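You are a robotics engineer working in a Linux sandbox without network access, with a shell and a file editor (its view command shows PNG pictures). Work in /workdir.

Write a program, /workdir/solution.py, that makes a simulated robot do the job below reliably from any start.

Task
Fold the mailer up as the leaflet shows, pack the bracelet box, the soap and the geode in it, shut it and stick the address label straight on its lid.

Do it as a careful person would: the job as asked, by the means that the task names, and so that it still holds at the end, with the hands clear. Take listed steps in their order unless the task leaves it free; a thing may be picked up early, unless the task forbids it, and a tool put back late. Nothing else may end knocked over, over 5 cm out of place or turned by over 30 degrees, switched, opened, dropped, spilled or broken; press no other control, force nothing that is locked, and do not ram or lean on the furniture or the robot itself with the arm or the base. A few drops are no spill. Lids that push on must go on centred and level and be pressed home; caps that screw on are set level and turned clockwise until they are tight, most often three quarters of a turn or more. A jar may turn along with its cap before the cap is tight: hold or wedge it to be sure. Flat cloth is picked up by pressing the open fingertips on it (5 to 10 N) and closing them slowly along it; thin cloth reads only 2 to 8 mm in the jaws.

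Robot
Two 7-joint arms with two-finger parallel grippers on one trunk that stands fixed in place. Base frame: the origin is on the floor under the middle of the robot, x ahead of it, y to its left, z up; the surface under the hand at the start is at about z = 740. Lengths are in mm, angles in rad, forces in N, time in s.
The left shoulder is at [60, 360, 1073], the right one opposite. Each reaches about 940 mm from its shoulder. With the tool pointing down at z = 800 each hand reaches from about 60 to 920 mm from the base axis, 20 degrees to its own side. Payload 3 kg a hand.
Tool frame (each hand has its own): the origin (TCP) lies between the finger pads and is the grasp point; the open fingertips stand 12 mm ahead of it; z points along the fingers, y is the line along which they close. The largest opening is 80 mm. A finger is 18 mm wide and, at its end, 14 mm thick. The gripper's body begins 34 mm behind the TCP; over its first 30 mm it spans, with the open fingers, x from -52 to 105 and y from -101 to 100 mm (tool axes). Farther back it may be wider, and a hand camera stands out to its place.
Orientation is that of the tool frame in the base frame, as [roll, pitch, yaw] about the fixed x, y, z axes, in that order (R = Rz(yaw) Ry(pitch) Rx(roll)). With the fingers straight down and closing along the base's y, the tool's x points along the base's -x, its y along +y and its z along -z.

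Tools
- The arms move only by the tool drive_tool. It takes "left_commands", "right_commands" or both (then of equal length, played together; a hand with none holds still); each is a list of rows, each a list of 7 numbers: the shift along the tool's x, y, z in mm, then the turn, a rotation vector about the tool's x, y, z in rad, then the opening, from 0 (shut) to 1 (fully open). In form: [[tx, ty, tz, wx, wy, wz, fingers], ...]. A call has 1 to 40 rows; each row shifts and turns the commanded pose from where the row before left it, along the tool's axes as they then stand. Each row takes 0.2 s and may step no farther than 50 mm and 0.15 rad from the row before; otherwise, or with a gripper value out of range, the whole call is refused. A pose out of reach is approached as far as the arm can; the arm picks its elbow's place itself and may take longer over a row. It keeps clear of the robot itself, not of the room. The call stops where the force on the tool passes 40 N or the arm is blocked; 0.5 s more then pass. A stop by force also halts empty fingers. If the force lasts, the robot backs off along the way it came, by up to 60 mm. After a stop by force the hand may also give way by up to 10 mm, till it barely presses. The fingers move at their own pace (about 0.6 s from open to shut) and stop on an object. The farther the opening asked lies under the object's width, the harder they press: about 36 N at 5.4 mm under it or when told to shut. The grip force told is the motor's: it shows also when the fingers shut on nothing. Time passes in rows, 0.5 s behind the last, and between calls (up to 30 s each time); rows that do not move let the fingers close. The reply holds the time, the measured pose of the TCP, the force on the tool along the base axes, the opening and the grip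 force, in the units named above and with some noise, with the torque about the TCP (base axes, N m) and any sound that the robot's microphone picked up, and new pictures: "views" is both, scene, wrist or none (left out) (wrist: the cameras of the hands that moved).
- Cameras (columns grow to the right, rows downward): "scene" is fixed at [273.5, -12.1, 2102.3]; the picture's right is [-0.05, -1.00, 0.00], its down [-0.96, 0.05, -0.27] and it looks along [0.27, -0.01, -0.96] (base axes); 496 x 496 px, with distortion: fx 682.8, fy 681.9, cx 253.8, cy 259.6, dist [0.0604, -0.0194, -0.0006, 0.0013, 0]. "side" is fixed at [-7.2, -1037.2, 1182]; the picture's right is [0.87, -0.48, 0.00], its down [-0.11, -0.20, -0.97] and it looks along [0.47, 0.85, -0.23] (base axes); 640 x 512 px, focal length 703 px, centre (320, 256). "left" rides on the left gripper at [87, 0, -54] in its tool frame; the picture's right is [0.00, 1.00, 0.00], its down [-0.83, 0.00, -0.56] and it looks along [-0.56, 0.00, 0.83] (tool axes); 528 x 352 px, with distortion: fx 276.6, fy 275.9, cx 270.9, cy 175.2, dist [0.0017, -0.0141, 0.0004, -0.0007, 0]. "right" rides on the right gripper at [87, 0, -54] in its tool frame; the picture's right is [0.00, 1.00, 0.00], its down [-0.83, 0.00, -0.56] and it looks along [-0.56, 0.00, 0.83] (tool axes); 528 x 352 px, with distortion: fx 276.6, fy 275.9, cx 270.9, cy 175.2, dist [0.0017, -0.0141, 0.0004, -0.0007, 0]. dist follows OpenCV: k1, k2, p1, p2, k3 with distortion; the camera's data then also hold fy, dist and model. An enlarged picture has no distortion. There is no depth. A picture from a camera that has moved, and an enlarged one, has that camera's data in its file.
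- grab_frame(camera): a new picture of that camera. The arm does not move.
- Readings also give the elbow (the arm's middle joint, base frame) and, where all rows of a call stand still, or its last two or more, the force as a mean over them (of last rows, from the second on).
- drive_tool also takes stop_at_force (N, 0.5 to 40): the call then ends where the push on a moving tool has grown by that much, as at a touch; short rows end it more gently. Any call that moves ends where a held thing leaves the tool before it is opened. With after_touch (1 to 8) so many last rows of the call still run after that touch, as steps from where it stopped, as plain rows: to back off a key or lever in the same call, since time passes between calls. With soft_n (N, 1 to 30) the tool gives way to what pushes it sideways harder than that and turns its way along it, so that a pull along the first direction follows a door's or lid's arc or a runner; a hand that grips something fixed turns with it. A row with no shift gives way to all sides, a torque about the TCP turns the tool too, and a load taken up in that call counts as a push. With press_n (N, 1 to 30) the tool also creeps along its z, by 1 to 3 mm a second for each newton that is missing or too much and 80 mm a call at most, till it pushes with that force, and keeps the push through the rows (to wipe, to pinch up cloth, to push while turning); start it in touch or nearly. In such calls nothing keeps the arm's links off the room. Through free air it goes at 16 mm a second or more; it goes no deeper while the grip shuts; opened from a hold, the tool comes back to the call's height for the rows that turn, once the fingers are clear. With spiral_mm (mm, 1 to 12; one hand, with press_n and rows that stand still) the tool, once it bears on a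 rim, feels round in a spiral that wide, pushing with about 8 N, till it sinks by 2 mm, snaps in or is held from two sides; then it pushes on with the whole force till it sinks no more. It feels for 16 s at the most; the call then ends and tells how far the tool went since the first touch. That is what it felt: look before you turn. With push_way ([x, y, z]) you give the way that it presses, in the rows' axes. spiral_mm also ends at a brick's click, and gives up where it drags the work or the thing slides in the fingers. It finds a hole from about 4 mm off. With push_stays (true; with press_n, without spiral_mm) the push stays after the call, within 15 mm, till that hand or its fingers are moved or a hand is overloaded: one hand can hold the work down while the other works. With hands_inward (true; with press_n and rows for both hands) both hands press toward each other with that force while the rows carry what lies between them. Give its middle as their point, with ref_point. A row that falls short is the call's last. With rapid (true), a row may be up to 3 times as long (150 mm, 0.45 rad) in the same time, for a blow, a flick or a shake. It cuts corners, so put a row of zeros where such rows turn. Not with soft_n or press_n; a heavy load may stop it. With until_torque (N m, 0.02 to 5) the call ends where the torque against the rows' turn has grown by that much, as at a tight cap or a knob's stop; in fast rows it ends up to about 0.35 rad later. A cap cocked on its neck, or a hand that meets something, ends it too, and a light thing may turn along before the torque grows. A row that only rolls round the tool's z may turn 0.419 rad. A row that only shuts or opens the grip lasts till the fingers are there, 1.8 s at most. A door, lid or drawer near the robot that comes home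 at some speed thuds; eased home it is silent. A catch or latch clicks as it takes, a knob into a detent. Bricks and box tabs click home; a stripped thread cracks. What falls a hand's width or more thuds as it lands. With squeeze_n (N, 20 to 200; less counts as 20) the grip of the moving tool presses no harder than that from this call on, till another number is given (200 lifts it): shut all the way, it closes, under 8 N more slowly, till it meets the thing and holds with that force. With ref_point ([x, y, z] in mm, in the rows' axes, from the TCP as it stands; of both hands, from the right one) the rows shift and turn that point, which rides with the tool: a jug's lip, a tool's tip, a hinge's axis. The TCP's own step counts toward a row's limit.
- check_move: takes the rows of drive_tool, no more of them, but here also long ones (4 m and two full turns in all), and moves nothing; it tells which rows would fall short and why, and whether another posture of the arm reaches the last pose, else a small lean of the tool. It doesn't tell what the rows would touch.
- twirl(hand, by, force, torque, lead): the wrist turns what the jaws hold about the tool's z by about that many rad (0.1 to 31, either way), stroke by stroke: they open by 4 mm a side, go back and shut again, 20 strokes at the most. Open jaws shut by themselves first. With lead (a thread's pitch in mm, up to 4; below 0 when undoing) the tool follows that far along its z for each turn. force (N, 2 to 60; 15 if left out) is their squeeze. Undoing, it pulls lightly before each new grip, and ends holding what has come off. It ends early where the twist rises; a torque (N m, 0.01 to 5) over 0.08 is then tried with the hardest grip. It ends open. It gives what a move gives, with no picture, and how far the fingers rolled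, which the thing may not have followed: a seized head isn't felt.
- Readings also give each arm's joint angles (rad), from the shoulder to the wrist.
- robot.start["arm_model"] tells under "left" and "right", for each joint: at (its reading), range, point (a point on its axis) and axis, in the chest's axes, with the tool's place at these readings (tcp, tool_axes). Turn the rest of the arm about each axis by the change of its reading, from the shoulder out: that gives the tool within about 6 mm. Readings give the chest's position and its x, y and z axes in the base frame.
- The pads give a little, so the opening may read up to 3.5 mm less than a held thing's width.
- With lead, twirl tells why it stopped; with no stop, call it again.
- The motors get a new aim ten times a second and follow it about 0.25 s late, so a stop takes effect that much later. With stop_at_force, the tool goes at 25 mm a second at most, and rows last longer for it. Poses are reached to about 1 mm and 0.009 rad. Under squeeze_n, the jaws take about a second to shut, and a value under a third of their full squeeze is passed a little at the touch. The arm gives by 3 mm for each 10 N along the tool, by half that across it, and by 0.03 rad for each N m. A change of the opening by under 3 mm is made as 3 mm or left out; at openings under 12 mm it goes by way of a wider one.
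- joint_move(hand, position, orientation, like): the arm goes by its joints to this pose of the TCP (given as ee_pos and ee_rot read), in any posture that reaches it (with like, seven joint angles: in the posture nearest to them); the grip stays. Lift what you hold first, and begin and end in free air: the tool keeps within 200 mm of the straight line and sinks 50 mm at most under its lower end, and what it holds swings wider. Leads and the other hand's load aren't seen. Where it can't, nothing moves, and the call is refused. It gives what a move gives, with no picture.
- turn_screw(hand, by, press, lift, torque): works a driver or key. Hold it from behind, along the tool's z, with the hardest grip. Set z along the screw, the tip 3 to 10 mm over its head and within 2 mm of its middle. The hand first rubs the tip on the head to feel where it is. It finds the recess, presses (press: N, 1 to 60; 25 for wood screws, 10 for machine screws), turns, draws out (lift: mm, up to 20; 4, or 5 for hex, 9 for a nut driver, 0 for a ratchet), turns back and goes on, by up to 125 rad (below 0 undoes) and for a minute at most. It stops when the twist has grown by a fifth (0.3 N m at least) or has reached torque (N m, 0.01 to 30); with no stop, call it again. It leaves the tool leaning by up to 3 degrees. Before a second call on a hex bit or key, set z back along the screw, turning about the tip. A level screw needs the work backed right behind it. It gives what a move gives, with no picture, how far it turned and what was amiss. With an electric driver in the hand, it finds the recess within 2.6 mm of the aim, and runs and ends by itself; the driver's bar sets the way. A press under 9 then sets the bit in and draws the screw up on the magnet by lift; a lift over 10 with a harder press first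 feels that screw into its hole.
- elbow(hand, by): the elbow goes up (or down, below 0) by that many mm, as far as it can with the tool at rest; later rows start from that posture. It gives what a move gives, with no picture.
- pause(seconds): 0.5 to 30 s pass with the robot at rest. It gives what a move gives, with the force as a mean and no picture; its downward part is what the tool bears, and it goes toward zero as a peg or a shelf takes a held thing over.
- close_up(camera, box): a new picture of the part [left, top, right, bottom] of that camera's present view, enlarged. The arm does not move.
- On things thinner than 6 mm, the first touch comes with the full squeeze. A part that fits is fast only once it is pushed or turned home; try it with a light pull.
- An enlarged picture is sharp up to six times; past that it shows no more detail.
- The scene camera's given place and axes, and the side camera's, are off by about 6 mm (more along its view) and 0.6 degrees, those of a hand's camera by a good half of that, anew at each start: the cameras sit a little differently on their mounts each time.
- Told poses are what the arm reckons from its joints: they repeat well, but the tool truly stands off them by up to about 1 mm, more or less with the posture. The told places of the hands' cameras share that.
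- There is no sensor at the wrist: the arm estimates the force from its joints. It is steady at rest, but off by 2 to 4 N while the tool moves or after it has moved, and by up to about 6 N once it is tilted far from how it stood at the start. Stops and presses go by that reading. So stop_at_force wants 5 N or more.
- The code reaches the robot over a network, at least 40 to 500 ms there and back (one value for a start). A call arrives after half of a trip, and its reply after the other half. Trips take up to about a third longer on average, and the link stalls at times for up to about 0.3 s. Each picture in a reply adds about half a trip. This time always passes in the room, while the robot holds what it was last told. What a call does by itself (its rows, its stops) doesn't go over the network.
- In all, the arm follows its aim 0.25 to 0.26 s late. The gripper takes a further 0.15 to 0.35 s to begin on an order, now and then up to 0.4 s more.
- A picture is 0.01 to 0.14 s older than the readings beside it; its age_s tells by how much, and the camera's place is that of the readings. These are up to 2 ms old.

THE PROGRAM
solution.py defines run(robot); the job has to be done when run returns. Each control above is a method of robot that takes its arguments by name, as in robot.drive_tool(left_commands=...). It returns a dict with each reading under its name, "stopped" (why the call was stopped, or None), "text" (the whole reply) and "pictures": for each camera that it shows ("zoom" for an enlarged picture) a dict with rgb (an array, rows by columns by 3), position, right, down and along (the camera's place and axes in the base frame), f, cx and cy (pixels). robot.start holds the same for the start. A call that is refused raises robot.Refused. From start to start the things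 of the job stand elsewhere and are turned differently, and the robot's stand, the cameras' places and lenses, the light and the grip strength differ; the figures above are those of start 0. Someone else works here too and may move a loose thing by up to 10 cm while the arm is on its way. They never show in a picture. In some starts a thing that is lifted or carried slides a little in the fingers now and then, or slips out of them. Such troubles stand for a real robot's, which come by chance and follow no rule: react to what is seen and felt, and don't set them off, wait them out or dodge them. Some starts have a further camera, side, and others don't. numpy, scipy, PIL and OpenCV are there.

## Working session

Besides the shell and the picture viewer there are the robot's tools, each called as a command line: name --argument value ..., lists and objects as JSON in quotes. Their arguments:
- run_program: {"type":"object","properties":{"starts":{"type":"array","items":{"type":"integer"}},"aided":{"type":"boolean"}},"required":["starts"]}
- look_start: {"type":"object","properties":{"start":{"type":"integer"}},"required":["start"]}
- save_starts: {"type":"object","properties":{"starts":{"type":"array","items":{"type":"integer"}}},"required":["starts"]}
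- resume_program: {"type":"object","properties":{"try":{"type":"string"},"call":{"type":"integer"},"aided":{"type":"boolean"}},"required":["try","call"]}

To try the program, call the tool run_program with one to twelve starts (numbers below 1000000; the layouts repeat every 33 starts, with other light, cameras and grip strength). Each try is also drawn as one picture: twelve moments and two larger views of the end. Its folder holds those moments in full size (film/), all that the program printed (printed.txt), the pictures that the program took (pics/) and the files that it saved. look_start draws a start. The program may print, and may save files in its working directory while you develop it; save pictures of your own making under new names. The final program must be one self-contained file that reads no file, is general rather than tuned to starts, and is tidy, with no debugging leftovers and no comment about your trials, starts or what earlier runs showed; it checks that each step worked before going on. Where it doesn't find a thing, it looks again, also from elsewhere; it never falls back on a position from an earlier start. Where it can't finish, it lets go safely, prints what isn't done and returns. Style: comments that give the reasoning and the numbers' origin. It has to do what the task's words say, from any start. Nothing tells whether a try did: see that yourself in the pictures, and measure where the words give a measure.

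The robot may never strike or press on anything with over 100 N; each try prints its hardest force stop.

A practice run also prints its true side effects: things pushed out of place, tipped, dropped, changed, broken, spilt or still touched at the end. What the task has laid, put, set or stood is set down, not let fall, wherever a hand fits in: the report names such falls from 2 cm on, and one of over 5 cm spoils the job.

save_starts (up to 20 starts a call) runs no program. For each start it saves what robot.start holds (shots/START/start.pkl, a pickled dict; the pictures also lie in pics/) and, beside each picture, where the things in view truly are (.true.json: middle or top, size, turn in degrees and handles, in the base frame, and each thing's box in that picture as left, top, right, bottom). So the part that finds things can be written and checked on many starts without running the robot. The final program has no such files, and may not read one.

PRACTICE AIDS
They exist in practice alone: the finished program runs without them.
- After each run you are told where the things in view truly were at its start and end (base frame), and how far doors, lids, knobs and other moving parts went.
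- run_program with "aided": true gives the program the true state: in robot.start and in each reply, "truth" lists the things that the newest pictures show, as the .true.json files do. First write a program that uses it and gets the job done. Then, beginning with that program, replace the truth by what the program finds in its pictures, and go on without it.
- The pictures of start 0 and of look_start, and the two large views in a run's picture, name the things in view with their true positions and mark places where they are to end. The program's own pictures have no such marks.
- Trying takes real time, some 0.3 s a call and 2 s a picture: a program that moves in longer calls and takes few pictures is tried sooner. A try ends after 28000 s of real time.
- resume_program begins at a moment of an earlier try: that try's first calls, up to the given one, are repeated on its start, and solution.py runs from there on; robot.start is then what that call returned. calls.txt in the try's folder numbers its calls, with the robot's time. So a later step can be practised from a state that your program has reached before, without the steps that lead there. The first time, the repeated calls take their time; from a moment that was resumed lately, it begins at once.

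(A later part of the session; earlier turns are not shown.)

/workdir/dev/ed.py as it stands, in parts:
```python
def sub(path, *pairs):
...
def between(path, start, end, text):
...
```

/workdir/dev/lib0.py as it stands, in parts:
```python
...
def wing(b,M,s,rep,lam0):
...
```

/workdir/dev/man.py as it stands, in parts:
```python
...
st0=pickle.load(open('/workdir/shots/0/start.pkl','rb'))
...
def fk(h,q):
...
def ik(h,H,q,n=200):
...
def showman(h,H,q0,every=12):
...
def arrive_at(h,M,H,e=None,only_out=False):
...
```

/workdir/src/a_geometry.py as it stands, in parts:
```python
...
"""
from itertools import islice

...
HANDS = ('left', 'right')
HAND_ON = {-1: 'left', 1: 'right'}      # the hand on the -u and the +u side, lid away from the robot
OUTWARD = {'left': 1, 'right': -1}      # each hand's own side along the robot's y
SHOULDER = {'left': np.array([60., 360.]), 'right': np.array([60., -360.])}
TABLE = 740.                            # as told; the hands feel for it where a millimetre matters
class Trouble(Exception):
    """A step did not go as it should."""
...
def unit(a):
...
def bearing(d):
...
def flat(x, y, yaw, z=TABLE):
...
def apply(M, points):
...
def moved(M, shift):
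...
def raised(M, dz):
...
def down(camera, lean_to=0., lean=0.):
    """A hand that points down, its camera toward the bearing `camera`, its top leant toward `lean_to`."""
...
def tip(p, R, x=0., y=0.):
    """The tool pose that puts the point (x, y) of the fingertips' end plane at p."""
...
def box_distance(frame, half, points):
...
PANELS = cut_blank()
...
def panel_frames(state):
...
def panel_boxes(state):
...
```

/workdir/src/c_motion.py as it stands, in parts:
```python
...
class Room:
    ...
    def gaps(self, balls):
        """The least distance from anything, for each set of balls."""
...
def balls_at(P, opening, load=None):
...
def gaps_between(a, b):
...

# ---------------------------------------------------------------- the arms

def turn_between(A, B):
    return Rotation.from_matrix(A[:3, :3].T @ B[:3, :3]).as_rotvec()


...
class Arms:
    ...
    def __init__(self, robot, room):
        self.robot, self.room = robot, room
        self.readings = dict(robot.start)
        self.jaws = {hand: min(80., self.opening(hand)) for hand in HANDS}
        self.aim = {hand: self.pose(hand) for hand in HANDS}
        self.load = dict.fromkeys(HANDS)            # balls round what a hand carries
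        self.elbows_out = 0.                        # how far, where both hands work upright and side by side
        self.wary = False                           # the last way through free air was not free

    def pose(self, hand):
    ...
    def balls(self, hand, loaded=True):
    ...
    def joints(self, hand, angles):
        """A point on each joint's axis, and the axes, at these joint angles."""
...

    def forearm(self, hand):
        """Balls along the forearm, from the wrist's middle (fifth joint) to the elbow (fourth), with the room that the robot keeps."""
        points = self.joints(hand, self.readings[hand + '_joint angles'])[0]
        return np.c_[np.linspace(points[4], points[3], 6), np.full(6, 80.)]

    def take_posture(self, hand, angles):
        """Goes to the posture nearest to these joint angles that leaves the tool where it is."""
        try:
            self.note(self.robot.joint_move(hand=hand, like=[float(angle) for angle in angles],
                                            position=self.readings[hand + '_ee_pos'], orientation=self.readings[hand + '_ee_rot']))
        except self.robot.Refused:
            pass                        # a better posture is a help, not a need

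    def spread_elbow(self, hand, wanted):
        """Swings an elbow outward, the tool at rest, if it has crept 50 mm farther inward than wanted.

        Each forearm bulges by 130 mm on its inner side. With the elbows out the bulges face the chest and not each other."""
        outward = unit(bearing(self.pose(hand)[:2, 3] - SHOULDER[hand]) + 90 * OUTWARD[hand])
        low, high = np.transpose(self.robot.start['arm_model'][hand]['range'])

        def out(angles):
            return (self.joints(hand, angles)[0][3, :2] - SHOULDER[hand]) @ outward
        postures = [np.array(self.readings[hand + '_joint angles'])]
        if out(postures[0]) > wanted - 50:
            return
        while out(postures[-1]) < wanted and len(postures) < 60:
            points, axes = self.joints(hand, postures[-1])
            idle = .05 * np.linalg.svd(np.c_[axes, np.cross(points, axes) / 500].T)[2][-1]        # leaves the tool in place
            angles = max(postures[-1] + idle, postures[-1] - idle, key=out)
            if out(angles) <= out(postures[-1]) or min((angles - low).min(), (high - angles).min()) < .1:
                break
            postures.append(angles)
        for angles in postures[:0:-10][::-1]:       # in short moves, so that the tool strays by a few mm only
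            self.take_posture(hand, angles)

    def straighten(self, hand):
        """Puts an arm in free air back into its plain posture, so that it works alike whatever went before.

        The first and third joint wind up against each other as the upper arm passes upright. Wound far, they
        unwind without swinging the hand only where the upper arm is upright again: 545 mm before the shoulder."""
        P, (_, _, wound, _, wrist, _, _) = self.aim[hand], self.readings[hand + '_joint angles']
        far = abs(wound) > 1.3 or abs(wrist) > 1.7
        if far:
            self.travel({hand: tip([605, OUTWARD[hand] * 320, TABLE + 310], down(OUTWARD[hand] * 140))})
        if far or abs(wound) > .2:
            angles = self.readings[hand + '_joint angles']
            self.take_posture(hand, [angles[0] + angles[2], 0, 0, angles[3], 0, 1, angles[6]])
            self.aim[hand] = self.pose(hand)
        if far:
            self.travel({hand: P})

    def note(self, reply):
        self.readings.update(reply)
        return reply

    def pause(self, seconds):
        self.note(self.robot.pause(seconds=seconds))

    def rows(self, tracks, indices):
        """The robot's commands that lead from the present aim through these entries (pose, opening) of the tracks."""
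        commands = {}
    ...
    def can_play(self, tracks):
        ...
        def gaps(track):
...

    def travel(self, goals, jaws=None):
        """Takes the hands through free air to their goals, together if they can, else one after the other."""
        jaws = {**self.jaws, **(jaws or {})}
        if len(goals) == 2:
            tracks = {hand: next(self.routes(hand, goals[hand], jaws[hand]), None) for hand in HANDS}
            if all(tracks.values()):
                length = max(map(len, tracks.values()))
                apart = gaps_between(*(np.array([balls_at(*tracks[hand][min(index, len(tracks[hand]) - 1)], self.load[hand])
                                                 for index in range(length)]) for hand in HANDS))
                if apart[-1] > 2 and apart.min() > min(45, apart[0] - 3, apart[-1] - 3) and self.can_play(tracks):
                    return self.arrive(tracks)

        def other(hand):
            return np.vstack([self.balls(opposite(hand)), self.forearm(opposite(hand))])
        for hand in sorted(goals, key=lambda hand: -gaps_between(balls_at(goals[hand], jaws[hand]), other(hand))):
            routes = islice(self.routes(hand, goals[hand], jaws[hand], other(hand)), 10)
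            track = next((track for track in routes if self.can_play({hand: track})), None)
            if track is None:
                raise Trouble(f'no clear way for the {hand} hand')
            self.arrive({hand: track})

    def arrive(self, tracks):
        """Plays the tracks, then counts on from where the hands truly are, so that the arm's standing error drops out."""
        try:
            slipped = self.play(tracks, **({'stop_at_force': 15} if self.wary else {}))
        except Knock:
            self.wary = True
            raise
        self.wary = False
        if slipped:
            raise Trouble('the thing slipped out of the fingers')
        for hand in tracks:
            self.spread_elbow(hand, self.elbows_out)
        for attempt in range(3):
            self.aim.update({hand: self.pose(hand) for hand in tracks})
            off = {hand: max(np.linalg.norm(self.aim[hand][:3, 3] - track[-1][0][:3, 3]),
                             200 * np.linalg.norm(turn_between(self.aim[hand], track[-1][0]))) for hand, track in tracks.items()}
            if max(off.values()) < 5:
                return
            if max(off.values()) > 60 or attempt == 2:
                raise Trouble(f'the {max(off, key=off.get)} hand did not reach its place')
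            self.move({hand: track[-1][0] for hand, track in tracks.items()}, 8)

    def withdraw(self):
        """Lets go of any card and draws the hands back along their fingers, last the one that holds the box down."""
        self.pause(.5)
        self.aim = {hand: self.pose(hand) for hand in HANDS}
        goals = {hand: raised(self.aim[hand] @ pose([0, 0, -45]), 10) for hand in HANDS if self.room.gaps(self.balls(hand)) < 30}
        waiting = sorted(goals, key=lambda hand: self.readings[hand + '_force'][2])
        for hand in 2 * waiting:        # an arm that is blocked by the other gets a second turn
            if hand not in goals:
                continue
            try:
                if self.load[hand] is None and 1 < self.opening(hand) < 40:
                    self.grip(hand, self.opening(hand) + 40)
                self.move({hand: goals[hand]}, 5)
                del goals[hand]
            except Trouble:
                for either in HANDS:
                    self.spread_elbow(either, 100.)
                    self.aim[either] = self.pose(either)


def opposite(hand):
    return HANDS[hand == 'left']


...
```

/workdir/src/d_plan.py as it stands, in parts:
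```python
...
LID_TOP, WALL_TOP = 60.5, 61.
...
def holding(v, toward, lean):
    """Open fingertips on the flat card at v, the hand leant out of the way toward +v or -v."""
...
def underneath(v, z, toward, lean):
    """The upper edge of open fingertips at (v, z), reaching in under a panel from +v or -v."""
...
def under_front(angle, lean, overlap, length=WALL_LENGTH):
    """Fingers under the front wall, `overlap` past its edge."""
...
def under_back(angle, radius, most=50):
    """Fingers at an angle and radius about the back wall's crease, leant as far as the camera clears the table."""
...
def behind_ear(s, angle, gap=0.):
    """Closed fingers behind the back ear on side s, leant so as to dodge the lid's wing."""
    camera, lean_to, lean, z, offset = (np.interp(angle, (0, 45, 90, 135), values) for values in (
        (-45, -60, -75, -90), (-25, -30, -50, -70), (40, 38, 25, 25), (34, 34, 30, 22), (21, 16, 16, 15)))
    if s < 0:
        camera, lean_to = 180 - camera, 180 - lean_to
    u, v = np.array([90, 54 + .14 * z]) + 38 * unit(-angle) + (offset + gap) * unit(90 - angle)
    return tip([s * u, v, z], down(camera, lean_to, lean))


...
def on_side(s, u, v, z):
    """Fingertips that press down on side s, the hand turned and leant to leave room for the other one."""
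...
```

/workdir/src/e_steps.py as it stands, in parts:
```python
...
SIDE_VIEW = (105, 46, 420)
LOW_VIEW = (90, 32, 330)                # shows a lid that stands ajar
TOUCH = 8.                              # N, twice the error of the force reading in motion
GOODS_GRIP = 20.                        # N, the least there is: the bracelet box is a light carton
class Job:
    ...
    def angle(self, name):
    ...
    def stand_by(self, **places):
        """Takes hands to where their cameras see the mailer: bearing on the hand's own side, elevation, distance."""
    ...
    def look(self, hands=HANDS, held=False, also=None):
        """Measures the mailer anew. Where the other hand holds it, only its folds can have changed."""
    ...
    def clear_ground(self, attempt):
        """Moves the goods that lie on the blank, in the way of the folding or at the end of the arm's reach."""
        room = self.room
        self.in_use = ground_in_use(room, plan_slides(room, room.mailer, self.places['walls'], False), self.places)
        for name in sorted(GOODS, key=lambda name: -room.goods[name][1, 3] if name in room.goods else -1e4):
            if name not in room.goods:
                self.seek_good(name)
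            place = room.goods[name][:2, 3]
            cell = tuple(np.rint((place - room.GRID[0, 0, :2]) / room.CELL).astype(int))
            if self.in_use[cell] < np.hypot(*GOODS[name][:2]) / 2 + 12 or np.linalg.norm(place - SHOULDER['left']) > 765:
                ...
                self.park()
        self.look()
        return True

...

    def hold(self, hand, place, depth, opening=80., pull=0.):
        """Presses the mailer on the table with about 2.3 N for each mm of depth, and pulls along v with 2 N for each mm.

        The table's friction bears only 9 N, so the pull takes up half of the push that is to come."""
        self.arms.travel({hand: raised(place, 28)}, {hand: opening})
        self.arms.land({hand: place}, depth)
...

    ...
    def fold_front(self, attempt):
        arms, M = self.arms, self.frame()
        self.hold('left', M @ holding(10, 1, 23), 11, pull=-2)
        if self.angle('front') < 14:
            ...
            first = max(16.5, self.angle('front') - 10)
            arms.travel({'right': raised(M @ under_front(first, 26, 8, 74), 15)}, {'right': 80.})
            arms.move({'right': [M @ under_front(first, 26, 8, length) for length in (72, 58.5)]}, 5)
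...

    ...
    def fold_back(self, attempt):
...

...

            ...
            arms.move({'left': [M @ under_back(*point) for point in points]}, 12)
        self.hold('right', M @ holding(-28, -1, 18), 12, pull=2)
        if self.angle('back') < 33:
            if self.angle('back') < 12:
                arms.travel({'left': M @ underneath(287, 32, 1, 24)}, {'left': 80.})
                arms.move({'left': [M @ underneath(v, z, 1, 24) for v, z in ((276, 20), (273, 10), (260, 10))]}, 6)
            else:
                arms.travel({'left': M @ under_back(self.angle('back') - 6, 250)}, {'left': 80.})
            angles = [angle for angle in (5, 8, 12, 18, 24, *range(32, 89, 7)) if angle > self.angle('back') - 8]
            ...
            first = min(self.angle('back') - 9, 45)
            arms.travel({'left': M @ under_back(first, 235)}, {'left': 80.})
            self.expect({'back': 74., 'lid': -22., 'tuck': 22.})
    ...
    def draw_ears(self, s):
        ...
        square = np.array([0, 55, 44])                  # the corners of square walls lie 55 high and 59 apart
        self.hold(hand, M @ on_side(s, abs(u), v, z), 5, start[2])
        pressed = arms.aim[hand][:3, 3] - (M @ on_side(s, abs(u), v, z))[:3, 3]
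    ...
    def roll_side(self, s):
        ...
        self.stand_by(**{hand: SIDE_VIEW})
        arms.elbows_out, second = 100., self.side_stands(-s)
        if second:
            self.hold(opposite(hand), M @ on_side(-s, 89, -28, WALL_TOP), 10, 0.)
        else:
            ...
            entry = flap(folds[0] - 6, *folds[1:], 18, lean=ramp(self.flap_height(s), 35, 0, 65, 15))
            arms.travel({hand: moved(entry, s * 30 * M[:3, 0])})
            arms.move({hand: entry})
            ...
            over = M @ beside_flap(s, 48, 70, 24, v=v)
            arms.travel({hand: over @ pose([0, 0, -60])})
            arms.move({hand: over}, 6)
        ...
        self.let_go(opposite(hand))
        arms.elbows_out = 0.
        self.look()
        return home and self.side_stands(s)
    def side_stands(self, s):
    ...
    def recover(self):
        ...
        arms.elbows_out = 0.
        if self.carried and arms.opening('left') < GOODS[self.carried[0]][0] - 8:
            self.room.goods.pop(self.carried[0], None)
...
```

```bash
cd /workdir; python3 - <<'EOF'
exec(open('/workdir/dev/ed.py').read())
between('c','    def spread_elbow(self, hand, wanted):','    def straighten(self, hand):','''    def elbow_out(self, hand, angles=None):
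        """How far the elbow stands outward of the upright plane through shoulder and hand."""
        elbow = self.joints(hand, self.readings[hand + '_joint angles'] if angles is None else angles)[0][3, :2]
        return (elbow - SHOULDER[hand]) @ unit(bearing(self.pose(hand)[:2, 3] - SHOULDER[hand]) + 90 * OUTWARD[hand])

    def swing_elbow(self, hand, out):
        """Swings an elbow to `out`, or as far toward it as the joints allow, with the tool at rest."""
        low, high = np.transpose(self.robot.start['arm_model'][hand]['range'])

        def miss(angles):
            return abs(self.elbow_out(hand, angles) - out)

        def play(angles):
            return min((angles - low).min(), (high - angles).min(), .1)
        postures = [np.array(self.readings[hand + '_joint angles'])]
        while miss(postures[-1]) > 10 and len(postures) < 60:
            points, axes = self.joints(hand, postures[-1])
            idle = .05 * np.linalg.svd(np.c_[axes, np.cross(points, axes) / 500].T)[2][-1]        # leaves the tool in place
            angles = min(postures[-1] + idle, postures[-1] - idle, key=miss)
            if miss(angles) >= miss(postures[-1]) or play(angles) < play(postures[-1]):
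                break
            postures.append(angles)
        for angles in postures[:0:-10][::-1]:       # in short moves, so that the tool strays by a few mm only
            self.take_posture(hand, angles)
        self.aim[hand] = self.pose(hand)

''')
sub('c',
("""        self.elbows_out = 0.                        # how far, where both hands work upright and side by side
""",""),
('''    def travel(self, goals, jaws=None):
        """Takes the hands through free air to their goals, together if they can, else one after the other."""''',
'''    def travel(self, goals, jaws=None, elbows=0.):
        """Takes the hands through free air to their goals, together if they can, else one after the other.

        Each forearm bulges by 130 mm on its inner side. Where the hands work close together, the `elbows`
        have to stand out, so that the bulges face the chest and not each other."""'''),
("return self.arrive(tracks)","return self.arrive(tracks, elbows)"),
("""            routes = islice(self.routes(hand, goals[hand], jaws[hand], other(hand)), 10)
            track = next((track for track in routes if self.can_play({hand: track})), None)
            if track is None:
                raise Trouble(f'no clear way for the {hand} hand')
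            self.arrive({hand: track})
""","""            for out in (None, 0., 150.):            # from another posture the joints' limits may not be in the way
                if out is not None:
                    self.swing_elbow(hand, out)
                routes = islice(self.routes(hand, goals[hand], jaws[hand], other(hand)), 10)
                track = next((track for track in routes if self.can_play({hand: track})), None)
                if track:
                    break
            else:
                raise Trouble(f'no clear way for the {hand} hand')
            self.arrive({hand: track}, elbows)
"""),
("    def arrive(self, tracks):","    def arrive(self, tracks, elbows):"),
("""            self.spread_elbow(hand, self.elbows_out)
""","""            if self.elbow_out(hand) < elbows - 50:
                self.swing_elbow(hand, elbows)
"""),
("""                    self.spread_elbow(either, 100.)
                    self.aim[either] = self.pose(either)
""","""                    if self.elbow_out(either) < ELBOWS_OUT:
                        self.swing_elbow(either, ELBOWS_OUT)
"""),
("""# ---------------------------------------------------------------- the arms
""","""# ---------------------------------------------------------------- the arms

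ELBOWS_OUT = 180.       # by the arm's model, this leaves 45 mm between the forearms at every work place

"""))
sub('e',
("    def hold(self, hand, place, depth, opening=80., pull=0.):","    def hold(self, hand, place, depth, opening=80., pull=0., elbow=0.):"),
("self.arms.travel({hand: raised(place, 28)}, {hand: opening})","self.arms.travel({hand: raised(place, 28)}, {hand: opening}, elbow)"),
("self.hold('left', M @ holding(10, 1, 23), 11, pull=-2)","self.hold('left', M @ holding(10, 1, 23), 11, pull=-2, elbow=ELBOWS_OUT)"),
("arms.travel({'right': raised(M @ under_front(first, 26, 8, 74), 15)}, {'right': 80.})","arms.travel({'right': raised(M @ under_front(first, 26, 8, 74), 15)}, {'right': 80.}, ELBOWS_OUT)"),
("self.hold('right', M @ holding(-28, -1, 18), 12, pull=2)","self.hold('right', M @ holding(-28, -1, 18), 12, pull=2, elbow=ELBOWS_OUT)"),
("arms.travel({'left': M @ underneath(287, 32, 1, 24)}, {'left': 80.})","arms.travel({'left': M @ underneath(287, 32, 1, 24)}, {'left': 80.}, ELBOWS_OUT)"),
("arms.travel({'left': M @ under_back(self.angle('back') - 6, 250)}, {'left': 80.})","arms.travel({'left': M @ under_back(self.angle('back') - 6, 250)}, {'left': 80.}, ELBOWS_OUT)"),
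("arms.travel({'left': M @ under_back(first, 235)}, {'left': 80.})","arms.travel({'left': M @ under_back(first, 235)}, {'left': 80.}, ELBOWS_OUT)"),
("self.hold(hand, M @ on_side(s, abs(u), v, z), 5, start[2])","self.hold(hand, M @ on_side(s, abs(u), v, z), 5, start[2], elbow=ROLLING_ELBOWS)"),
("""        arms.elbows_out, second = 100., self.side_stands(-s)
""","""        second = self.side_stands(-s)
"""),
("self.hold(opposite(hand), M @ on_side(-s, 89, -28, WALL_TOP), 10, 0.)","self.hold(opposite(hand), M @ on_side(-s, 89, -28, WALL_TOP), 10, 0., elbow=ROLLING_ELBOWS)"),
("arms.travel({hand: moved(entry, s * 30 * M[:3, 0])})","arms.travel({hand: moved(entry, s * 30 * M[:3, 0])}, elbows=ROLLING_ELBOWS)"),
("arms.travel({hand: over @ pose([0, 0, -60])})","arms.travel({hand: over @ pose([0, 0, -60])}, elbows=ROLLING_ELBOWS)"),
("""        arms.elbows_out = 0.
        self.look()""","""        self.look()"""),
("""        arms.elbows_out = 0.
        if self.carried and""","""        if self.carried and"""),
("TOUCH = 8. ","ROLLING_ELBOWS = 100.                   # the hands work farther apart on the side walls than on the others\nTOUCH = 8. "))
EOF
grep -n "spread_elbow\|elbows_out" src/*.py
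cat > dev/x5.py <<'EOF'
def experiment(job):
    arms=job.arms
    arms.jaws['left']=0.
    print(np.round(arms.readings['left_joint angles'],2), arms.elbow_out('left'))
    job.room.mailer['left back ear']=82.
    job.stand_by(left=SIDE_VIEW)
    print(np.round(arms.readings['left_joint angles'],2), arms.elbow_out('left'))
EOF
python3 dev/build.py run=092/8 step=8 exp=x5
```

```text
resume 092_start8 229
```

resume_program --try "092_start8" --call 240 --aided true

```text
start 8: the program ran to its end; ended at 477 s after 35 calls; force stops 0; side effects: mailer right inner is still touched; picture: runs/093_start8/film.png
truly, at the start (base frame, mm): mailer middle [670.0, -34.0, 742.0], turned 10.0 degrees; bracelet box middle [496.0, 378.0, 749.0], turned -161.0 degrees; mailer inside top [669.0, -30.0, 743.0], turned 10.0 degrees; soap middle [595.0, 311.0, 749.0], turned -37.0 degrees; geode middle [727.0, 355.0, 749.0], turned -80.0 degrees; address label middle [522.0, -299.0, 815.0], turned -102.0 degrees; label feeder middle [580.0, -311.0, 777.0], turned -102.0 degrees; mailer tuck flap middle [626.0, 205.0, 741.0], turned to 0.0 degrees (shut 90.0, open 0.0); mailer left lid wing middle [539.0, 110.0, 742.0], turned to -0.0 degrees (shut 90.0, open 0.0); mailer left front ear middle [573.0, -134.0, 742.0], turned to -0.0 degrees (shut 90.0, open 0.0); mailer lid middle [640.0, 128.0, 742.0], turned to 0.0 degrees (shut 90.0, open 0.0); mailer left outer wall middle [549.0, -56.0, 742.0], turned to -0.0 degrees (shut 90.0, open 0.0); mailer left wall top middle [518.0, -62.0, 742.0], turned to -0.0 degrees (shut 90.0, open 0.0); mailer left inner wall middle [486.0, -67.0, 742.0], turned to -0.0 degrees (shut 90.0, open 0.0); mailer front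 wall middle [685.0, -115.0, 742.0], turned to -0.0 degrees (shut 90.0, open 0.0); mailer left back ear middle [543.0, 26.0, 742.0], turned to -0.0 degrees (shut 90.0, open 0.0)
truly, at the end (base frame, mm): mailer middle [571.0, 201.0, 742.0], turned -90.0 degrees; bracelet box middle [682.0, 485.0, 749.0], turned -90.0 degrees; mailer inside top [575.0, 201.0, 743.0], turned -90.0 degrees; soap middle [750.0, 594.0, 749.0], turned 180.0 degrees; geode middle [750.0, 376.0, 749.0], turned 171.0 degrees; address label middle [522.0, -299.0, 815.0], turned -102.0 degrees; mailer right inner wall middle [570.0, 15.0, 741.0], turned to 0.3 degrees (shut 90.0, open 0.0); mailer right wall top middle [570.0, 46.0, 741.0], turned to -0.3 degrees (shut 90.0, open 0.0); mailer right outer wall middle [571.0, 79.0, 742.0], turned to -0.0 degrees (shut 90.0, open 0.0); mailer right front ear middle [535.0, 109.0, 773.0], turned to 82.9 degrees (shut 90.0, open 0.0); mailer right back ear middle [614.0, 108.0, 776.0], turned to 80.9 degrees (shut 90.0, open 0.0); mailer left back ear middle [614.0, 295.0, 776.0], turned to 80.2 degrees (shut 90.0, open 0.0); mailer left lid wing middle [679.0, 304.0, 838.0], turned to 0.1 degrees (shut 90.0, open 0.0); mailer left wall top middle [571.0, 356.0, 742.0], turned to -0.4 degrees (shut 90.0, open 0.0); mailer left inner wall middle [571.0, 388.0, 742.0], turned to 0.3 degrees (shut 90.0, open 0.0); mailer left outer wall middle [571.0, 324.0, 742.0], turned to 0.0 degrees (shut 90.0, open 0.0)
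truly, parts that move: mailer tuck flap turns from 90 (shut) to 0 (open) degrees: 0 at the start, 0 to 43 on the way, 21.1 at the end; mailer left lid wing turns from 90 (shut) to 0 (open) degrees: -0 at the start, -0 to 0.1 on the way, 0.1 at the end; mailer left front ear turns from 90 (shut) to 0 (open) degrees: -0 at the start, -3.6 to -0 on the way, -1 at the end; mailer lid turns from 90 (shut) to 0 (open) degrees: 0 at the start, -32.7 to 10.8 on the way, -14.2 at the end; mailer left outer wall turns from 90 (shut) to 0 (open) degrees: -0 at the start, -0 to 0.1 on the way, 0 at the end; mailer left wall top turns from 90 (shut) to 0 (open) degrees: -0 at the start, -0.4 to -0 on the way, -0.4 at the end; mailer left inner wall turns from 90 (shut) to 0 (open) degrees: -0 at the start, -0 to 0.4 on the way, 0.3 at the end; mailer front wall turns from 90 (shut) to 0 (open) degrees: -0 at the start, -0.1 to 136.4 on the way, 79.6 at the end
[-1.1  1.1  1.2  1.9  2.3 -0.6 -3.1] 213.53768489518876
Traceback (most recent call last):
  File "solution.py", line 2276, in run
    experiment(job)
    ~~~~~~~~~~^^^^^
  File "solution.py", line 2324, in experiment
    job.stand_by(left=SIDE_VIEW)
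    ~~~~~~~~~~~~^^^^^^^^^^^^^^^^
  File "solution.py", line 1287, in stand_by
    self.arms.travel({hand: camera_pose(hand, target, OUTWARD[hand] * turn, *rest) for hand, (turn, *rest) in places.items()},
    ~~~~~~~~~~~~~~~~^^^^^^^^^^^^^^^^^^^^^^^^^^^^^^^^^^^^^^^^^^^^^^^^^^^^^^^^^^^^^^^^^^^^^^^^^^^^^^^^^^^^^^^^^^^^^^^^^^^^^^^^^^
  File "solution.py", line 892, in travel
    raise Trouble(f'no clear way for the {hand} hand')
<run_path>.Trouble: no clear way for the left hand
```

```bash
cd /workdir; cut -c1-330 runs/093_start8/log.txt; cat > /tmp/a.py <<'EOF'
exec(open('/workdir/dev/man.py').read())
q=np.array([-1.1,1.1,1.2,1.9,2.3,-0.58,-3.1]); H=fk('left',q); print(H)
showman('left',H,q,6)
EOF
python3 /tmp/a.py
```

```text
230 467s  pause |l [599.3 367.6 842.4] F[0 1 0] o0.0 e213 WRIST |r [570.3  24.3 755. ] F[-4 -2 23] o80.0 e-20
231 grab_frame scene pic 1
232 stand_by:1287 CHECK left hand would fall short: row 3, 4, 5, 6, 7, 8, 9, 10, 11, 12 (row 3: joint 6, 7 at its end (1 is at the shoulder); short by 9.0 mm and 0.035 rad; another posture of the arm reaches the last pose)
233 stand_by:1287 CHECK left hand would fall short: row 3, 4, 5, 6, 7, 8, 9, 10, 11, 12 (row 3: joint 5, 6, 7 at its end (1 is at the shoulder); short by 17.0 mm and 0.105 rad; another posture of the arm reaches the last pose)
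234 stand_by:1287 CHECK left hand would fall short: row 2, 3, 4, 5, 6, 7, 8, 9, 10, 11, 12 (row 2: joint 5, 6, 7 at its end (1 is at the shoulder); short by 15.0 mm and 0.105 rad; another posture of the arm reaches the last pose)
235 stand_by:1287 CHECK left hand would fall short: row 2, 3, 4, 5, 6, 7, 8, 9, 10, 11, 12 (row 2: joint 5, 6 at its end (1 is at the shoulder); short by 32.0 mm and 0.017 rad; another posture of the arm reaches the last pose)
236 stand_by:1287 CHECK left hand would fall short: row 2, 3, 4, 5, 6, 7, 8, 9, 10, 11, 12 (row 2: joint 5, 6 at its end (1 is at the shoulder); short by 36.0 mm and 0.017 rad; another posture of the arm reaches the last pose)
237 stand_by:1287 CHECK left hand would fall short: row 3, 4, 5, 6, 7, 8, 9, 10, 11 (row 3: joint 6, 7 at its end (1 is at the shoulder); short by 10.0 mm and 0.035 rad; another posture of the arm reaches the last pose)
238 stand_by:1287 CHECK left hand would fall short: row 2, 3, 4, 5, 6, 7, 8, 9, 10, 11, 12 (row 2: joint 5, 6 at its end (1 is at the shoulder); short by 36.0 mm and 0.017 rad; another posture of the arm reaches the last pose)
239 stand_by:1287 CHECK left hand would fall short: row 2, 3, 4, 5, 6, 7, 8, 9, 10, 11, 12 (row 2: joint 5, 6, 7 at its end (1 is at the shoulder); short by 21.0 mm and 0.087 rad; another posture of the arm reaches the last pose)
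240 stand_by:1287 CHECK left hand would fall short: row 2, 3, 4, 5, 6, 7, 8, 9, 10, 11, 12 (row 2: joint 5, 6, 7 at its end (1 is at the shoulder); short by 19.0 mm and 0.105 rad; another posture of the arm reaches the last pose)
241 stand_by:1287 CHECK left hand would fall short: row 2, 3, 4, 5, 6, 7, 8, 9, 10, 11, 12 (row 2: joint 5, 6 at its end (1 is at the shoulder); short by 32.0 mm and 0.017 rad; another posture of the arm reaches the last pose)
242 470s stand_by:1287 travel joint_move |l [599.3 367.5 842.6] F[-1  1  1] o0.0 e211 WRIST
243 472s stand_by:1287 travel joint_move |l [599.2 367.7 842.4] F[0 1 0] o0.0 e191 WRIST
244 stand_by:1287 CHECK left hand would fall short: row 3, 4, 5, 6, 7, 8, 9, 10, 11, 12 (row 3: joint 6, 7 at its end (1 is at the shoulder); short by 7.0 mm and 0.035 rad; another posture of the arm reaches the last pose)
245 stand_by:1287 CHECK left hand would fall short: row 3, 4, 5, 6, 7, 8, 9, 10, 11, 12 (row 3: joint 5, 6, 7 at its end (1 is at the shoulder); short by 17.0 mm and 0.105 rad; another posture of the arm reaches the last pose)
246 stand_by:1287 CHECK left hand would fall short: row 2, 3, 4, 5, 6, 7, 8, 9, 10, 11, 12 (row 2: joint 5, 6, 7 at its end (1 is at the shoulder); short by 12.0 mm and 0.087 rad; another posture of the arm reaches the last pose)
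247 stand_by:1287 CHECK left hand would fall short: row 2, 3, 4, 5, 6, 7, 8, 9, 10, 11, 12 (row 2: joint 5, 6 at its end (1 is at the shoulder); short by 32.0 mm and 0.017 rad; another posture of the arm reaches the last pose)
248 stand_by:1287 CHECK left hand would fall short: row 1, 2, 3, 4, 5, 6, 7, 8, 9, 10, 11, 12 (row 1: joint 5, 6 at its end (1 is at the shoulder); short by 11.0 mm and 0.0 rad; another posture of the arm reaches the last pose)
249 stand_by:1287 CHECK left hand would fall short: row 3, 4, 5, 6, 7, 8, 9, 10, 11 (row 3: joint 6, 7 at its end (1 is at the shoulder); short by 12.0 mm and 0.052 rad; another posture of the arm reaches the last pose)
250 stand_by:1287 CHECK left hand would fall short: row 1, 2, 3, 4, 5, 6, 7, 8, 9, 10, 11, 12 (row 1: joint 5, 6 at its end (1 is at the shoulder); short by 11.0 mm and 0.0 rad; another posture of the arm reaches the last pose)
251 stand_by:1287 CHECK left hand would fall short: row 2, 3, 4, 5, 6, 7, 8, 9, 10, 11, 12 (row 2: joint 5, 6, 7 at its end (1 is at the shoulder); short by 21.0 mm and 0.105 rad; another posture of the arm reaches the last pose)
252 stand_by:1287 CHECK left hand would fall short: row 2, 3, 4, 5, 6, 7, 8, 9, 10, 11, 12 (row 2: joint 5, 6, 7 at its end (1 is at the shoulder); short by 18.0 mm and 0.087 rad; another posture of the arm reaches the last pose)
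253 stand_by:1287 CHECK left hand would fall short: row 2, 3, 4, 5, 6, 7, 8, 9, 10, 11, 12 (row 2: joint 5, 6 at its end (1 is at the shoulder); short by 32.0 mm and 0.017 rad; another posture of the arm reaches the last pose)
254 475s stand_by:1287 travel joint_move |l [598.9 367.9 842.2] F[-1  1 -1] o0.0 e196 WRIST
255 stand_by:1287 CHECK left hand would fall short: row 3, 4, 5, 6, 7, 8, 9, 10, 11, 12 (row 3: joint 6, 7 at its end (1 is at the shoulder); short by 11.0 mm and 0.052 rad; another posture of the arm reaches the last pose)
256 stand_by:1287 CHECK left hand would fall short: row 2, 3, 4, 5, 6, 7, 8, 9, 10, 11, 12 (row 2: joint 5, 6, 7 at its end (1 is at the shoulder); short by 3.0 mm and 0.017 rad; another posture of the arm reaches the last pose)
257 stand_by:1287 CHECK left hand would fall short: row 1, 2, 3, 4, 5, 6, 7, 8, 9, 10, 11, 12 (row 1: joint 5, 6, 7 at its end (1 is at the shoulder); short by 4.0 mm and 0.017 rad; another posture of the arm reaches the last pose)
258 stand_by:1287 CHECK left hand would fall short: row 1, 2, 3, 4, 5, 6, 7, 8, 9, 10, 11, 12 (row 1: joint 5, 6 at its end (1 is at the shoulder); short by 11.0 mm and 0.0 rad; another posture of the arm reaches the last pose)
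259 stand_by:1287 CHECK left hand would fall short: row 1, 2, 3, 4, 5, 6, 7, 8, 9, 10, 11, 12 (row 1: joint 5, 6 at its end (1 is at the shoulder); short by 11.0 mm and 0.017 rad; another posture of the arm reaches the last pose)
260 stand_by:1287 CHECK left hand would fall short: row 3, 4, 5, 6, 7, 8, 9, 10, 11 (row 3: joint 6, 7 at its end (1 is at the shoulder); short by 15.0 mm and 0.052 rad; another posture of the arm reaches the last pose)
261 stand_by:1287 CHECK left hand would fall short: row 1, 2, 3, 4, 5, 6, 7, 8, 9, 10, 11, 12 (row 1: joint 5, 6 at its end (1 is at the shoulder); short by 11.0 mm and 0.017 rad; another posture of the arm reaches the last pose)
262 stand_by:1287 CHECK left hand would fall short: row 1, 2, 3, 4, 5, 6, 7, 8, 9, 10, 11, 12 (row 1: joint 5, 6, 7 at its end (1 is at the shoulder); short by 8.0 mm and 0.017 rad; another posture of the arm reaches the last pose)
263 stand_by:1287 CHECK left hand would fall short: row 1, 2, 3, 4, 5, 6, 7, 8, 9, 10, 11, 12 (row 1: joint 5, 6, 7 at its end (1 is at the shoulder); short by 4.0 mm and 0.017 rad; another posture of the arm reaches the last pose)
264 stand_by:1287 CHECK left hand would fall short: row 1, 2, 3, 4, 5, 6, 7, 8, 9, 10, 11, 12 (row 1: joint 5, 6 at its end (1 is at the shoulder); short by 11.0 mm and 0.0 rad; another posture of the arm reaches the last pose)
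[[ -0.87   0.38   0.31 585.08]
 [  0.22   0.86  -0.45 371.97]
 [ -0.44  -0.33  -0.84 830.25]
 [  0.     0.     0.     1.  ]]
   [-1.1   1.1   1.2   1.9   2.3  -0.58 -3.1 ] 224
```

```bash
cd /workdir; cat > dev/gaps3.py <<'EOF'
exec(open('/workdir/dev/man.py').read())
def mk(cams,tos,leans):
    def f(s, angle, gap=0.):
        camera, lean_to, lean, z, offset = (np.interp(angle, (0, 45, 90, 135), values) for values in (cams,tos,leans, (34, 34, 30, 22), (21, 16, 16, 15)))
        if s < 0: camera, lean_to = 180 - camera, 180 - lean_to
        u, v = np.array([90, 54 + .14 * z]) + 38 * unit(-angle) + (offset + gap) * unit(90 - angle)
        return tip([s * u, v, z], down(camera, lean_to, lean))
    return f
def clear(f,B,L):
    res=[]
    for a in (0,20,45,70,90,115,140):
        st={'x':0,'y':0,'yaw':0,'back':B,'lid':L,'front':81,'tuck':22,'right back ear':a}
        b=balls_at(flat(0,0,0)@f(1,a),0); g=[]
        for n,(fr,half) in zip(panel_frames(st),panel_boxes(st)):
            if n in('lid','right wing','back','tuck','front','right front ear'): g.append(((box_distance(fr,half,b[:,:3])-b[:,3]).min(),n))
        res.append('%3d%s'%(min(g)[0],min(g)[1].split()[-1][0]))
    return ' '.join(res)
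def ear(f,s,M):
    h=HAND_ON[s]; st=M@f(s,0,16); H0=moved(st,s*25*M[:3,0])
    q=arrive_at(h,M,H0,0,True)
    path=[st]+[M@f(s,a) for a in np.linspace(0,140,8)]+[M@f(s,a) for a in (110,80,65)]
    qs=np.array(track(h,q,path)); lo,hi=np.transpose(st0['arm_model'][h]['range'])
    return 'q6 '+' '.join('%5.2f'%x for x in qs[[1,3,5,8],5])+' q5 %.1f..%.1f lim %.2f'%(qs[:,4].min(),qs[:,4].max(),min((qs-lo).min(),(hi-qs).min()))
if __name__=='__main__':
  for args in (((-45,-60,-75,-90),(-25,-30,-50,-70),(40,38,25,25)),
             ((-45,-60,-75,-90),(-10,-15,-30,-50),(40,36,22,14)),
             ((-45,-60,-75,-90),(0,0,-20,-50),(40,36,20,12)),):
    f=mk(*args); print(args)
    for B,L in ((66,-28),(72,-20),(78,-10),(82,0)): print('  ',B,L,clear(f,B,L))
    for x,y in ((470,-30),(470,200),(570,200),(540,60),(610,-30)):
        M=flat(x,y,-90); print('    ',x,y,'L',ear(f,-1,M),'| R',ear(f,1,M))
EOF
python3 dev/gaps3.py; for r in runs/092_start* runs/087_start*; do awk '/==== 7 /{f=1} /==== 9 /{f=0} f&&/LOOK/' $r/log.txt | grep -o " B=[0-9]*.* L=[-0-9]*" | sed 's/([^)]*)//g' | tr '\n' ';'; echo; done
```

```text
((-45, -60, -75, -90), (-25, -30, -50, -70), (40, 38, 25, 25))
   66 -28   4w  15w  30w  17e   8e  14e  11f
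   72 -20   0w  13w  26w  17e   8e  14e  11f
   78 -10  -1w   9w  22w  17e   8e  14e  11f
   82 0  -1w   5w  13w  15w   8e  14e  11f
     470 -30 L q6  0.41  0.35  0.04 -0.15 q5 1.9..2.8 lim 0.09 | R q6  0.50  0.43  0.12 -0.06 q5 1.8..2.8 lim 0.09
     470 200 L q6  0.63  0.57  0.27  0.10 q5 1.5..2.6 lim 0.24 | R q6 -0.49 -0.58 -0.58 -0.58 q5 0.9..2.2 lim 0.00
     570 200 L q6  0.57  0.49  0.18 -0.04 q5 1.2..2.1 lim 0.54 | R q6 -0.01 -0.14  0.06  0.26 q5 0.9..1.1 lim 0.43
     540 60 L q6  0.43  0.36  0.04 -0.12 q5 1.5..2.4 lim 0.46 | R q6  0.22  0.15 -0.16 -0.34 q5 1.5..2.3 lim 0.24
     610 -30 L q6  0.26  0.15  0.00  0.04 q5 1.1..1.4 lim 0.56 | R q6  0.33  0.23  0.01 -0.04 q5 1.2..1.5 lim 0.51
((-45, -60, -75, -90), (-10, -15, -30, -50), (40, 36, 22, 14))
   66 -28   1w  15w  29w  23e  12e  15e  11f
   72 -20  -1w  11w  25w  23e  12e  15e  11f
   78 -10  -1w   6w  16w  18w  12e  15e  11f
   82 0   0w   3w   9w   3w   7w  10w   3w
     470 -30 L q6  0.54  0.43  0.13  0.12 q5 1.0..1.8 lim 0.58 | R q6  0.61  0.50  0.20  0.06 q5 1.1..1.7 lim 0.59
     470 200 L q6  0.74  0.64  0.34  0.04 q5 1.2..1.5 lim 0.52 | R q6  0.22  0.10  0.04  0.35 q5 0.8..1.6 lim 0.55
     570 200 L q6  0.75  0.64  0.36  0.19 q5 0.9..1.1 lim 0.74 | R q6  0.31  0.20  0.21  0.47 q5 0.7..1.1 lim 0.74
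     540 60 L q6  0.60  0.49  0.22  0.16 q5 1.0..1.4 lim 0.69 | R q6  0.45  0.33  0.13  0.25 q5 0.8..1.4 lim 0.70
     610 -30 L q6  0.52  0.41  0.25  0.34 q5 0.8..1.2 lim 0.82 | R q6  0.58  0.46  0.26  0.29 q5 0.8..1.1 lim 0.80
((-45, -60, -75, -90), (0, 0, -20, -50), (40, 36, 20, 12))
   66 -28   0w  14w  27w  29e  16e  17e  12f
   72 -20  -2w   8w  20w  26w  16e  17e  12f
   78 -10   0w   4w  10w  10w  16e  17e  12f
   82 0   2w   2w  10w  -3w   1w   6w   1l
     470 -30 L q6  0.63  0.56  0.23  0.17 q5 0.9..1.5 lim 0.67 | R q6  0.69  0.62  0.28  0.12 q5 1.0..1.4 lim 0.64
     470 200 L q6  0.82  0.75  0.39  0.06 q5 1.0..1.4 lim 0.50 | R q6  0.39  0.34  0.17  0.39 q5 0.7..1.3 lim 0.74
     570 200 L q6  0.87  0.80  0.45  0.21 q5 0.8..1.0 lim 0.74 | R q6  0.49  0.44  0.32  0.51 q5 0.6..1.0 lim 0.80
     540 60 L q6  0.72  0.65  0.33  0.20 q5 0.9..1.2 lim 0.75 | R q6  0.59  0.53  0.26  0.30 q5 0.8..1.2 lim 0.79
     610 -30 L q6  0.68  0.62  0.37  0.38 q5 0.7..1.0 lim 0.88 | R q6  0.73  0.66  0.38  0.33 q5 0.7..1.0 lim 0.86
 B=69 L=-17; B=69 L=-17; B=69 L=-16; B=69 L=-18;



 B=64 L=-21; B=64 L=-22; B=64 L=-22; B=64 L=-22;
 B=65 L=-12; B=66 L=-14;
 B=70 L=-23; B=71 L=-24; B=71 L=-25; B=71 L=-25;
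 B=70 L=-25; B=70 L=-25; B=70 L=-26; B=71 L=-26;
 B=68 L=-22; B=68 L=-22; B=69 L=-22; B=69 L=-21;
 B=67 L=-17; B=68 L=-18; B=68 L=-16; B=65 L=-16; B=65 L=-17;
 B=69 L=-18; B=69 L=-19; B=70 L=-18; B=67 L=-18; B=66 L=-17; B=66 L=-17;
 B=66 L=-13;
```

```bash
cd /workdir; cat > /tmp/a.py <<'EOF'
exec(open('/workdir/dev/gaps3.py').read().replace("__main__","x"))
pts=np.array([[x,y*w,z] for z,w in [(z,np.interp(z,(-34,-22,-8,12),(25,25,14,14))) for z in np.arange(-34,12.1,2)] for x in np.linspace(-9,9,5) for y in np.linspace(-1,1,9)])
def eff(f,a,B=68):
    P=apply(flat(0,0,0)@f(1,a),pts)
    for e in np.arange(179,-30,-1.):
        st={'x':0,'y':0,'yaw':0,'back':B,'right back ear':e}
        fr=panel_frames(st)['right back ear']; L=apply(np.linalg.inv(fr),P)
        ins=np.array([cv2.pointPolygonTest(np.float32(PANELS['right back ear'][3]),(float(p[0]),float(p[1])),False)>=0 for p in L[np.abs(L[:,2]-1.5)<1.5]])
        if ins.any():
            p=L[np.abs(L[:,2]-1.5)<1.5][ins][0]; return '%4d(r%d,h%d)'%(e,p[0]-90,p[1]-54)
for args in (((-45,-60,-75,-90),(-25,-30,-50,-70),(40,38,25,25)),((-45,-60,-75,-90),(-10,-15,-30,-50),(40,36,22,14))):
    f=mk(*args); print([eff(f,a) for a in (0,20,45,70,90,115,130,140)])
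EOF
python3 /tmp/a.py; grep -h "right back ear\|left back ear" runs/092_start0/printed.txt | head -3;  for r in runs/092_start[078]; do awk '/==== 7 /{f=1} /==== 9 /{f=0} f&&/LOOK/' $r/log.txt | cut -c1-200; done
```

```text
['  15(r44,h41)', '  30(r48,h38)', '  51(r48,h21)', '  72(r38,h25)', '  90(r40,h20)', ' 114(r43,h15)', ' 128(r44,h14)', ' 136(r46,h14)']
['  13(r42,h42)', '  29(r48,h35)', '  51(r48,h22)', '  71(r38,h26)', '  90(r40,h21)', ' 114(r42,h15)', ' 129(r44,h13)', ' 138(r45,h13)']
   LOOK x=527(+1.2) y=62 yaw=-90 F=79 B=69 L=-17 T=16 rbe=85  [0.4s 0.99]
   LOOK x=528 y=62 yaw=-90 F=79 B=69 L=-17 T=16 rbe=85 rfe=85  [0.4s 0.99]
   LOOK x=527(+1.3) y=61(-1.4) yaw=-90 F=79 B=69 L=-16 T=16 lbe=82 rbe=88(+8.0) rfe=89(+6.3)  [0.5s 0.99]
   LOOK x=528 y=61(-1.5) yaw=-90 F=80 B=69 L=-18 T=18 lbe=87 lfe=85 rbe=88(+8.1) rfe=90(+7.1)  [0.5s 0.99]
   LOOK x=536 y=61(-1.3) yaw=-90 F=80 B=64 L=-21 T=12 rbe=85  [0.4s 0.99]
   LOOK x=536 y=61(-1.0) yaw=-90 F=80 B=64 L=-22 T=13 rbe=82 rfe=85  [0.4s 0.99]
   LOOK x=536 y=61(-1.4) yaw=-90 F=80 B=64 L=-22 T=14 lbe=83 rbe=81(+2.7) rfe=87(+4.0)  [0.4s 0.99]
   LOOK x=537 y=60(-1.6) yaw=-90 F=81 B=64 L=-22 T=15 lbe=82 lfe=85 rbe=81(+3.1) rfe=87(+3.7)  [0.5s 0.99]
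   LOOK x=571 y=202 yaw=-90 F=80 B=65 L=-12(+2.6) T=19 rbe=88  [0.4s 0.99]
   LOOK x=572 y=202(+1.3) yaw=-90 F=80 B=66 L=-14 T=20 rbe=88 rfe=85  [0.3s 0.99]
```

```bash
cd /workdir; python3 - <<'EOF'
exec(open('/workdir/dev/ed.py').read())
sub('d',("(-25, -30, -50, -70), (40, 38, 25, 25)","(-10, -15, -30, -50), (40, 36, 22, 14)"),
('''leant so as to dodge the lid's wing."""''','''leant so as to dodge the lid's wing.

    Leant farther toward the robot, the hand would line up with its forearm, and the wrist could flip."""'''))
between('c','    def take_posture(self, hand, angles):','    def elbow_out(','''    def take_posture(self, hand, angles, P=None):
        """Goes by the joints to the posture nearest to these angles that has the tool at P, or where it is."""
        P = self.pose(hand) if P is None else P
        try:
            self.note(self.robot.joint_move(hand=hand, like=[float(angle) for angle in angles], position=P[:3, 3].tolist(),
                                            orientation=Rotation.from_matrix(P[:3, :3]).as_euler('xyz').tolist()))
        except self.robot.Refused:
            pass                        # a better posture is a help, not a need
        self.aim[hand] = self.pose(hand)

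''')
sub('c',("""            self.take_posture(hand, angles)
        self.aim[hand] = self.pose(hand)
""","""            self.take_posture(hand, angles)
"""),
("            self.travel({hand: tip([605, OUTWARD[hand] * 320, TABLE + 310], down(OUTWARD[hand] * 140))})","            self.travel({hand: rest_pose(hand)})"),
("""angles[3], 0, 1, angles[6]])
            self.aim[hand] = self.pose(hand)
        if far:
            self.travel({hand: P})
""","""angles[3], 0, 1, angles[6]])
        if far:
            self.travel({hand: P})

    def free_joints(self, hand):
        \"\"\"Gets an arm out of a posture in which its joints' limits bar all ways: up as best it can, then by the joints.\"\"\"
        high = raised(self.aim[hand], TABLE + 380 - self.aim[hand][2, 3])
        for track in islice(self.routes(hand, high, self.jaws[hand], self.other_arm(hand)), 1):
            with suppress(Trouble):
                self.play({hand: track}, stop_at_force=15)
        self.aim[hand] = self.pose(hand)
        if self.room.gaps(self.balls(hand)) > 100:          # a move by the joints may sink by 50 mm
            self.take_posture(hand, [0, 0, 0, 2.1, 0, 1, -.7], raised(rest_pose(hand), 70))
"""),
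("""    def forearm(self, hand):
        \"\"\"Balls along the forearm, from the wrist's middle (fifth joint) to the elbow (fourth), with the room that the robot keeps.\"\"\"
        points = self.joints(hand, self.readings[hand + '_joint angles'])[0]
        return np.c_[np.linspace(points[4], points[3], 6), np.full(6, 80.)]
""","""    def other_arm(self, hand):
        \"\"\"Balls round the other hand and its forearm, from the wrist (fifth joint) to the elbow, with the room that the robot keeps.\"\"\"
        other = opposite(hand)
        points = self.joints(other, self.readings[other + '_joint angles'])[0]
        return np.vstack([self.balls(other), np.c_[np.linspace(points[4], points[3], 6), np.full(6, 80.)]])
"""),
("def opposite(hand):","""def rest_pose(hand):
    \"\"\"Over everything on the table, 545 mm before the shoulder, where the upper arm stands upright.\"\"\"
    return tip([605, OUTWARD[hand] * 320, TABLE + 310], down(OUTWARD[hand] * 140))


def opposite(hand):"""),
("unwind without swinging the hand only where the upper arm is upright again: 545 mm before the shoulder.","unwind without swinging the hand only where the upper arm is upright again."),
("""        except self.robot.Refused:
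            pass                        # a better posture is a help, not a need
""",""),
("""        try:
            self.note(self.robot.joint_move(""","""        with suppress(self.robot.Refused):          # a better posture is a help, not a need
            self.note(self.robot.joint_move("""))
between('c','''
        def other(hand):
            return np.vstack([self.balls(opposite''','    def arrive(self','''
        def way(hand):
            routes = islice(self.routes(hand, goals[hand], jaws[hand], self.other_arm(hand)), 10)
            return next((track for track in routes if self.can_play({hand: track})), None)
        for hand in sorted(goals, key=lambda hand: -gaps_between(balls_at(goals[hand], jaws[hand]), self.other_arm(hand))):
            track = way(hand)
            if track is None:
                self.free_joints(hand)
                track = way(hand)
            if track is None:
                raise Trouble(f'no clear way for the {hand} hand')
            self.arrive({hand: track}, elbows)

''')
sub('a',("from itertools import islice","from contextlib import suppress\nfrom itertools import islice"))
exec(open('/workdir/dev/man.py').read())
for h in HANDS: print(ik(h,raised(rest_pose(h),70),[0,0,0,2.1,0,1,-.7]))
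EOF
python3 dev/build.py run=092/8 step=8 exp=x5
```

```text
(array([ 0.04, -0.04,  0.04,  1.96,  0.  ,  1.22, -0.63]), np.float64(6.169855726208056e-05))
(array([ 0.04, -0.04,  0.04,  1.96,  0.  ,  1.22, -0.63]), np.float64(7.507845393903429e-05))
resume 092_start8 229
```

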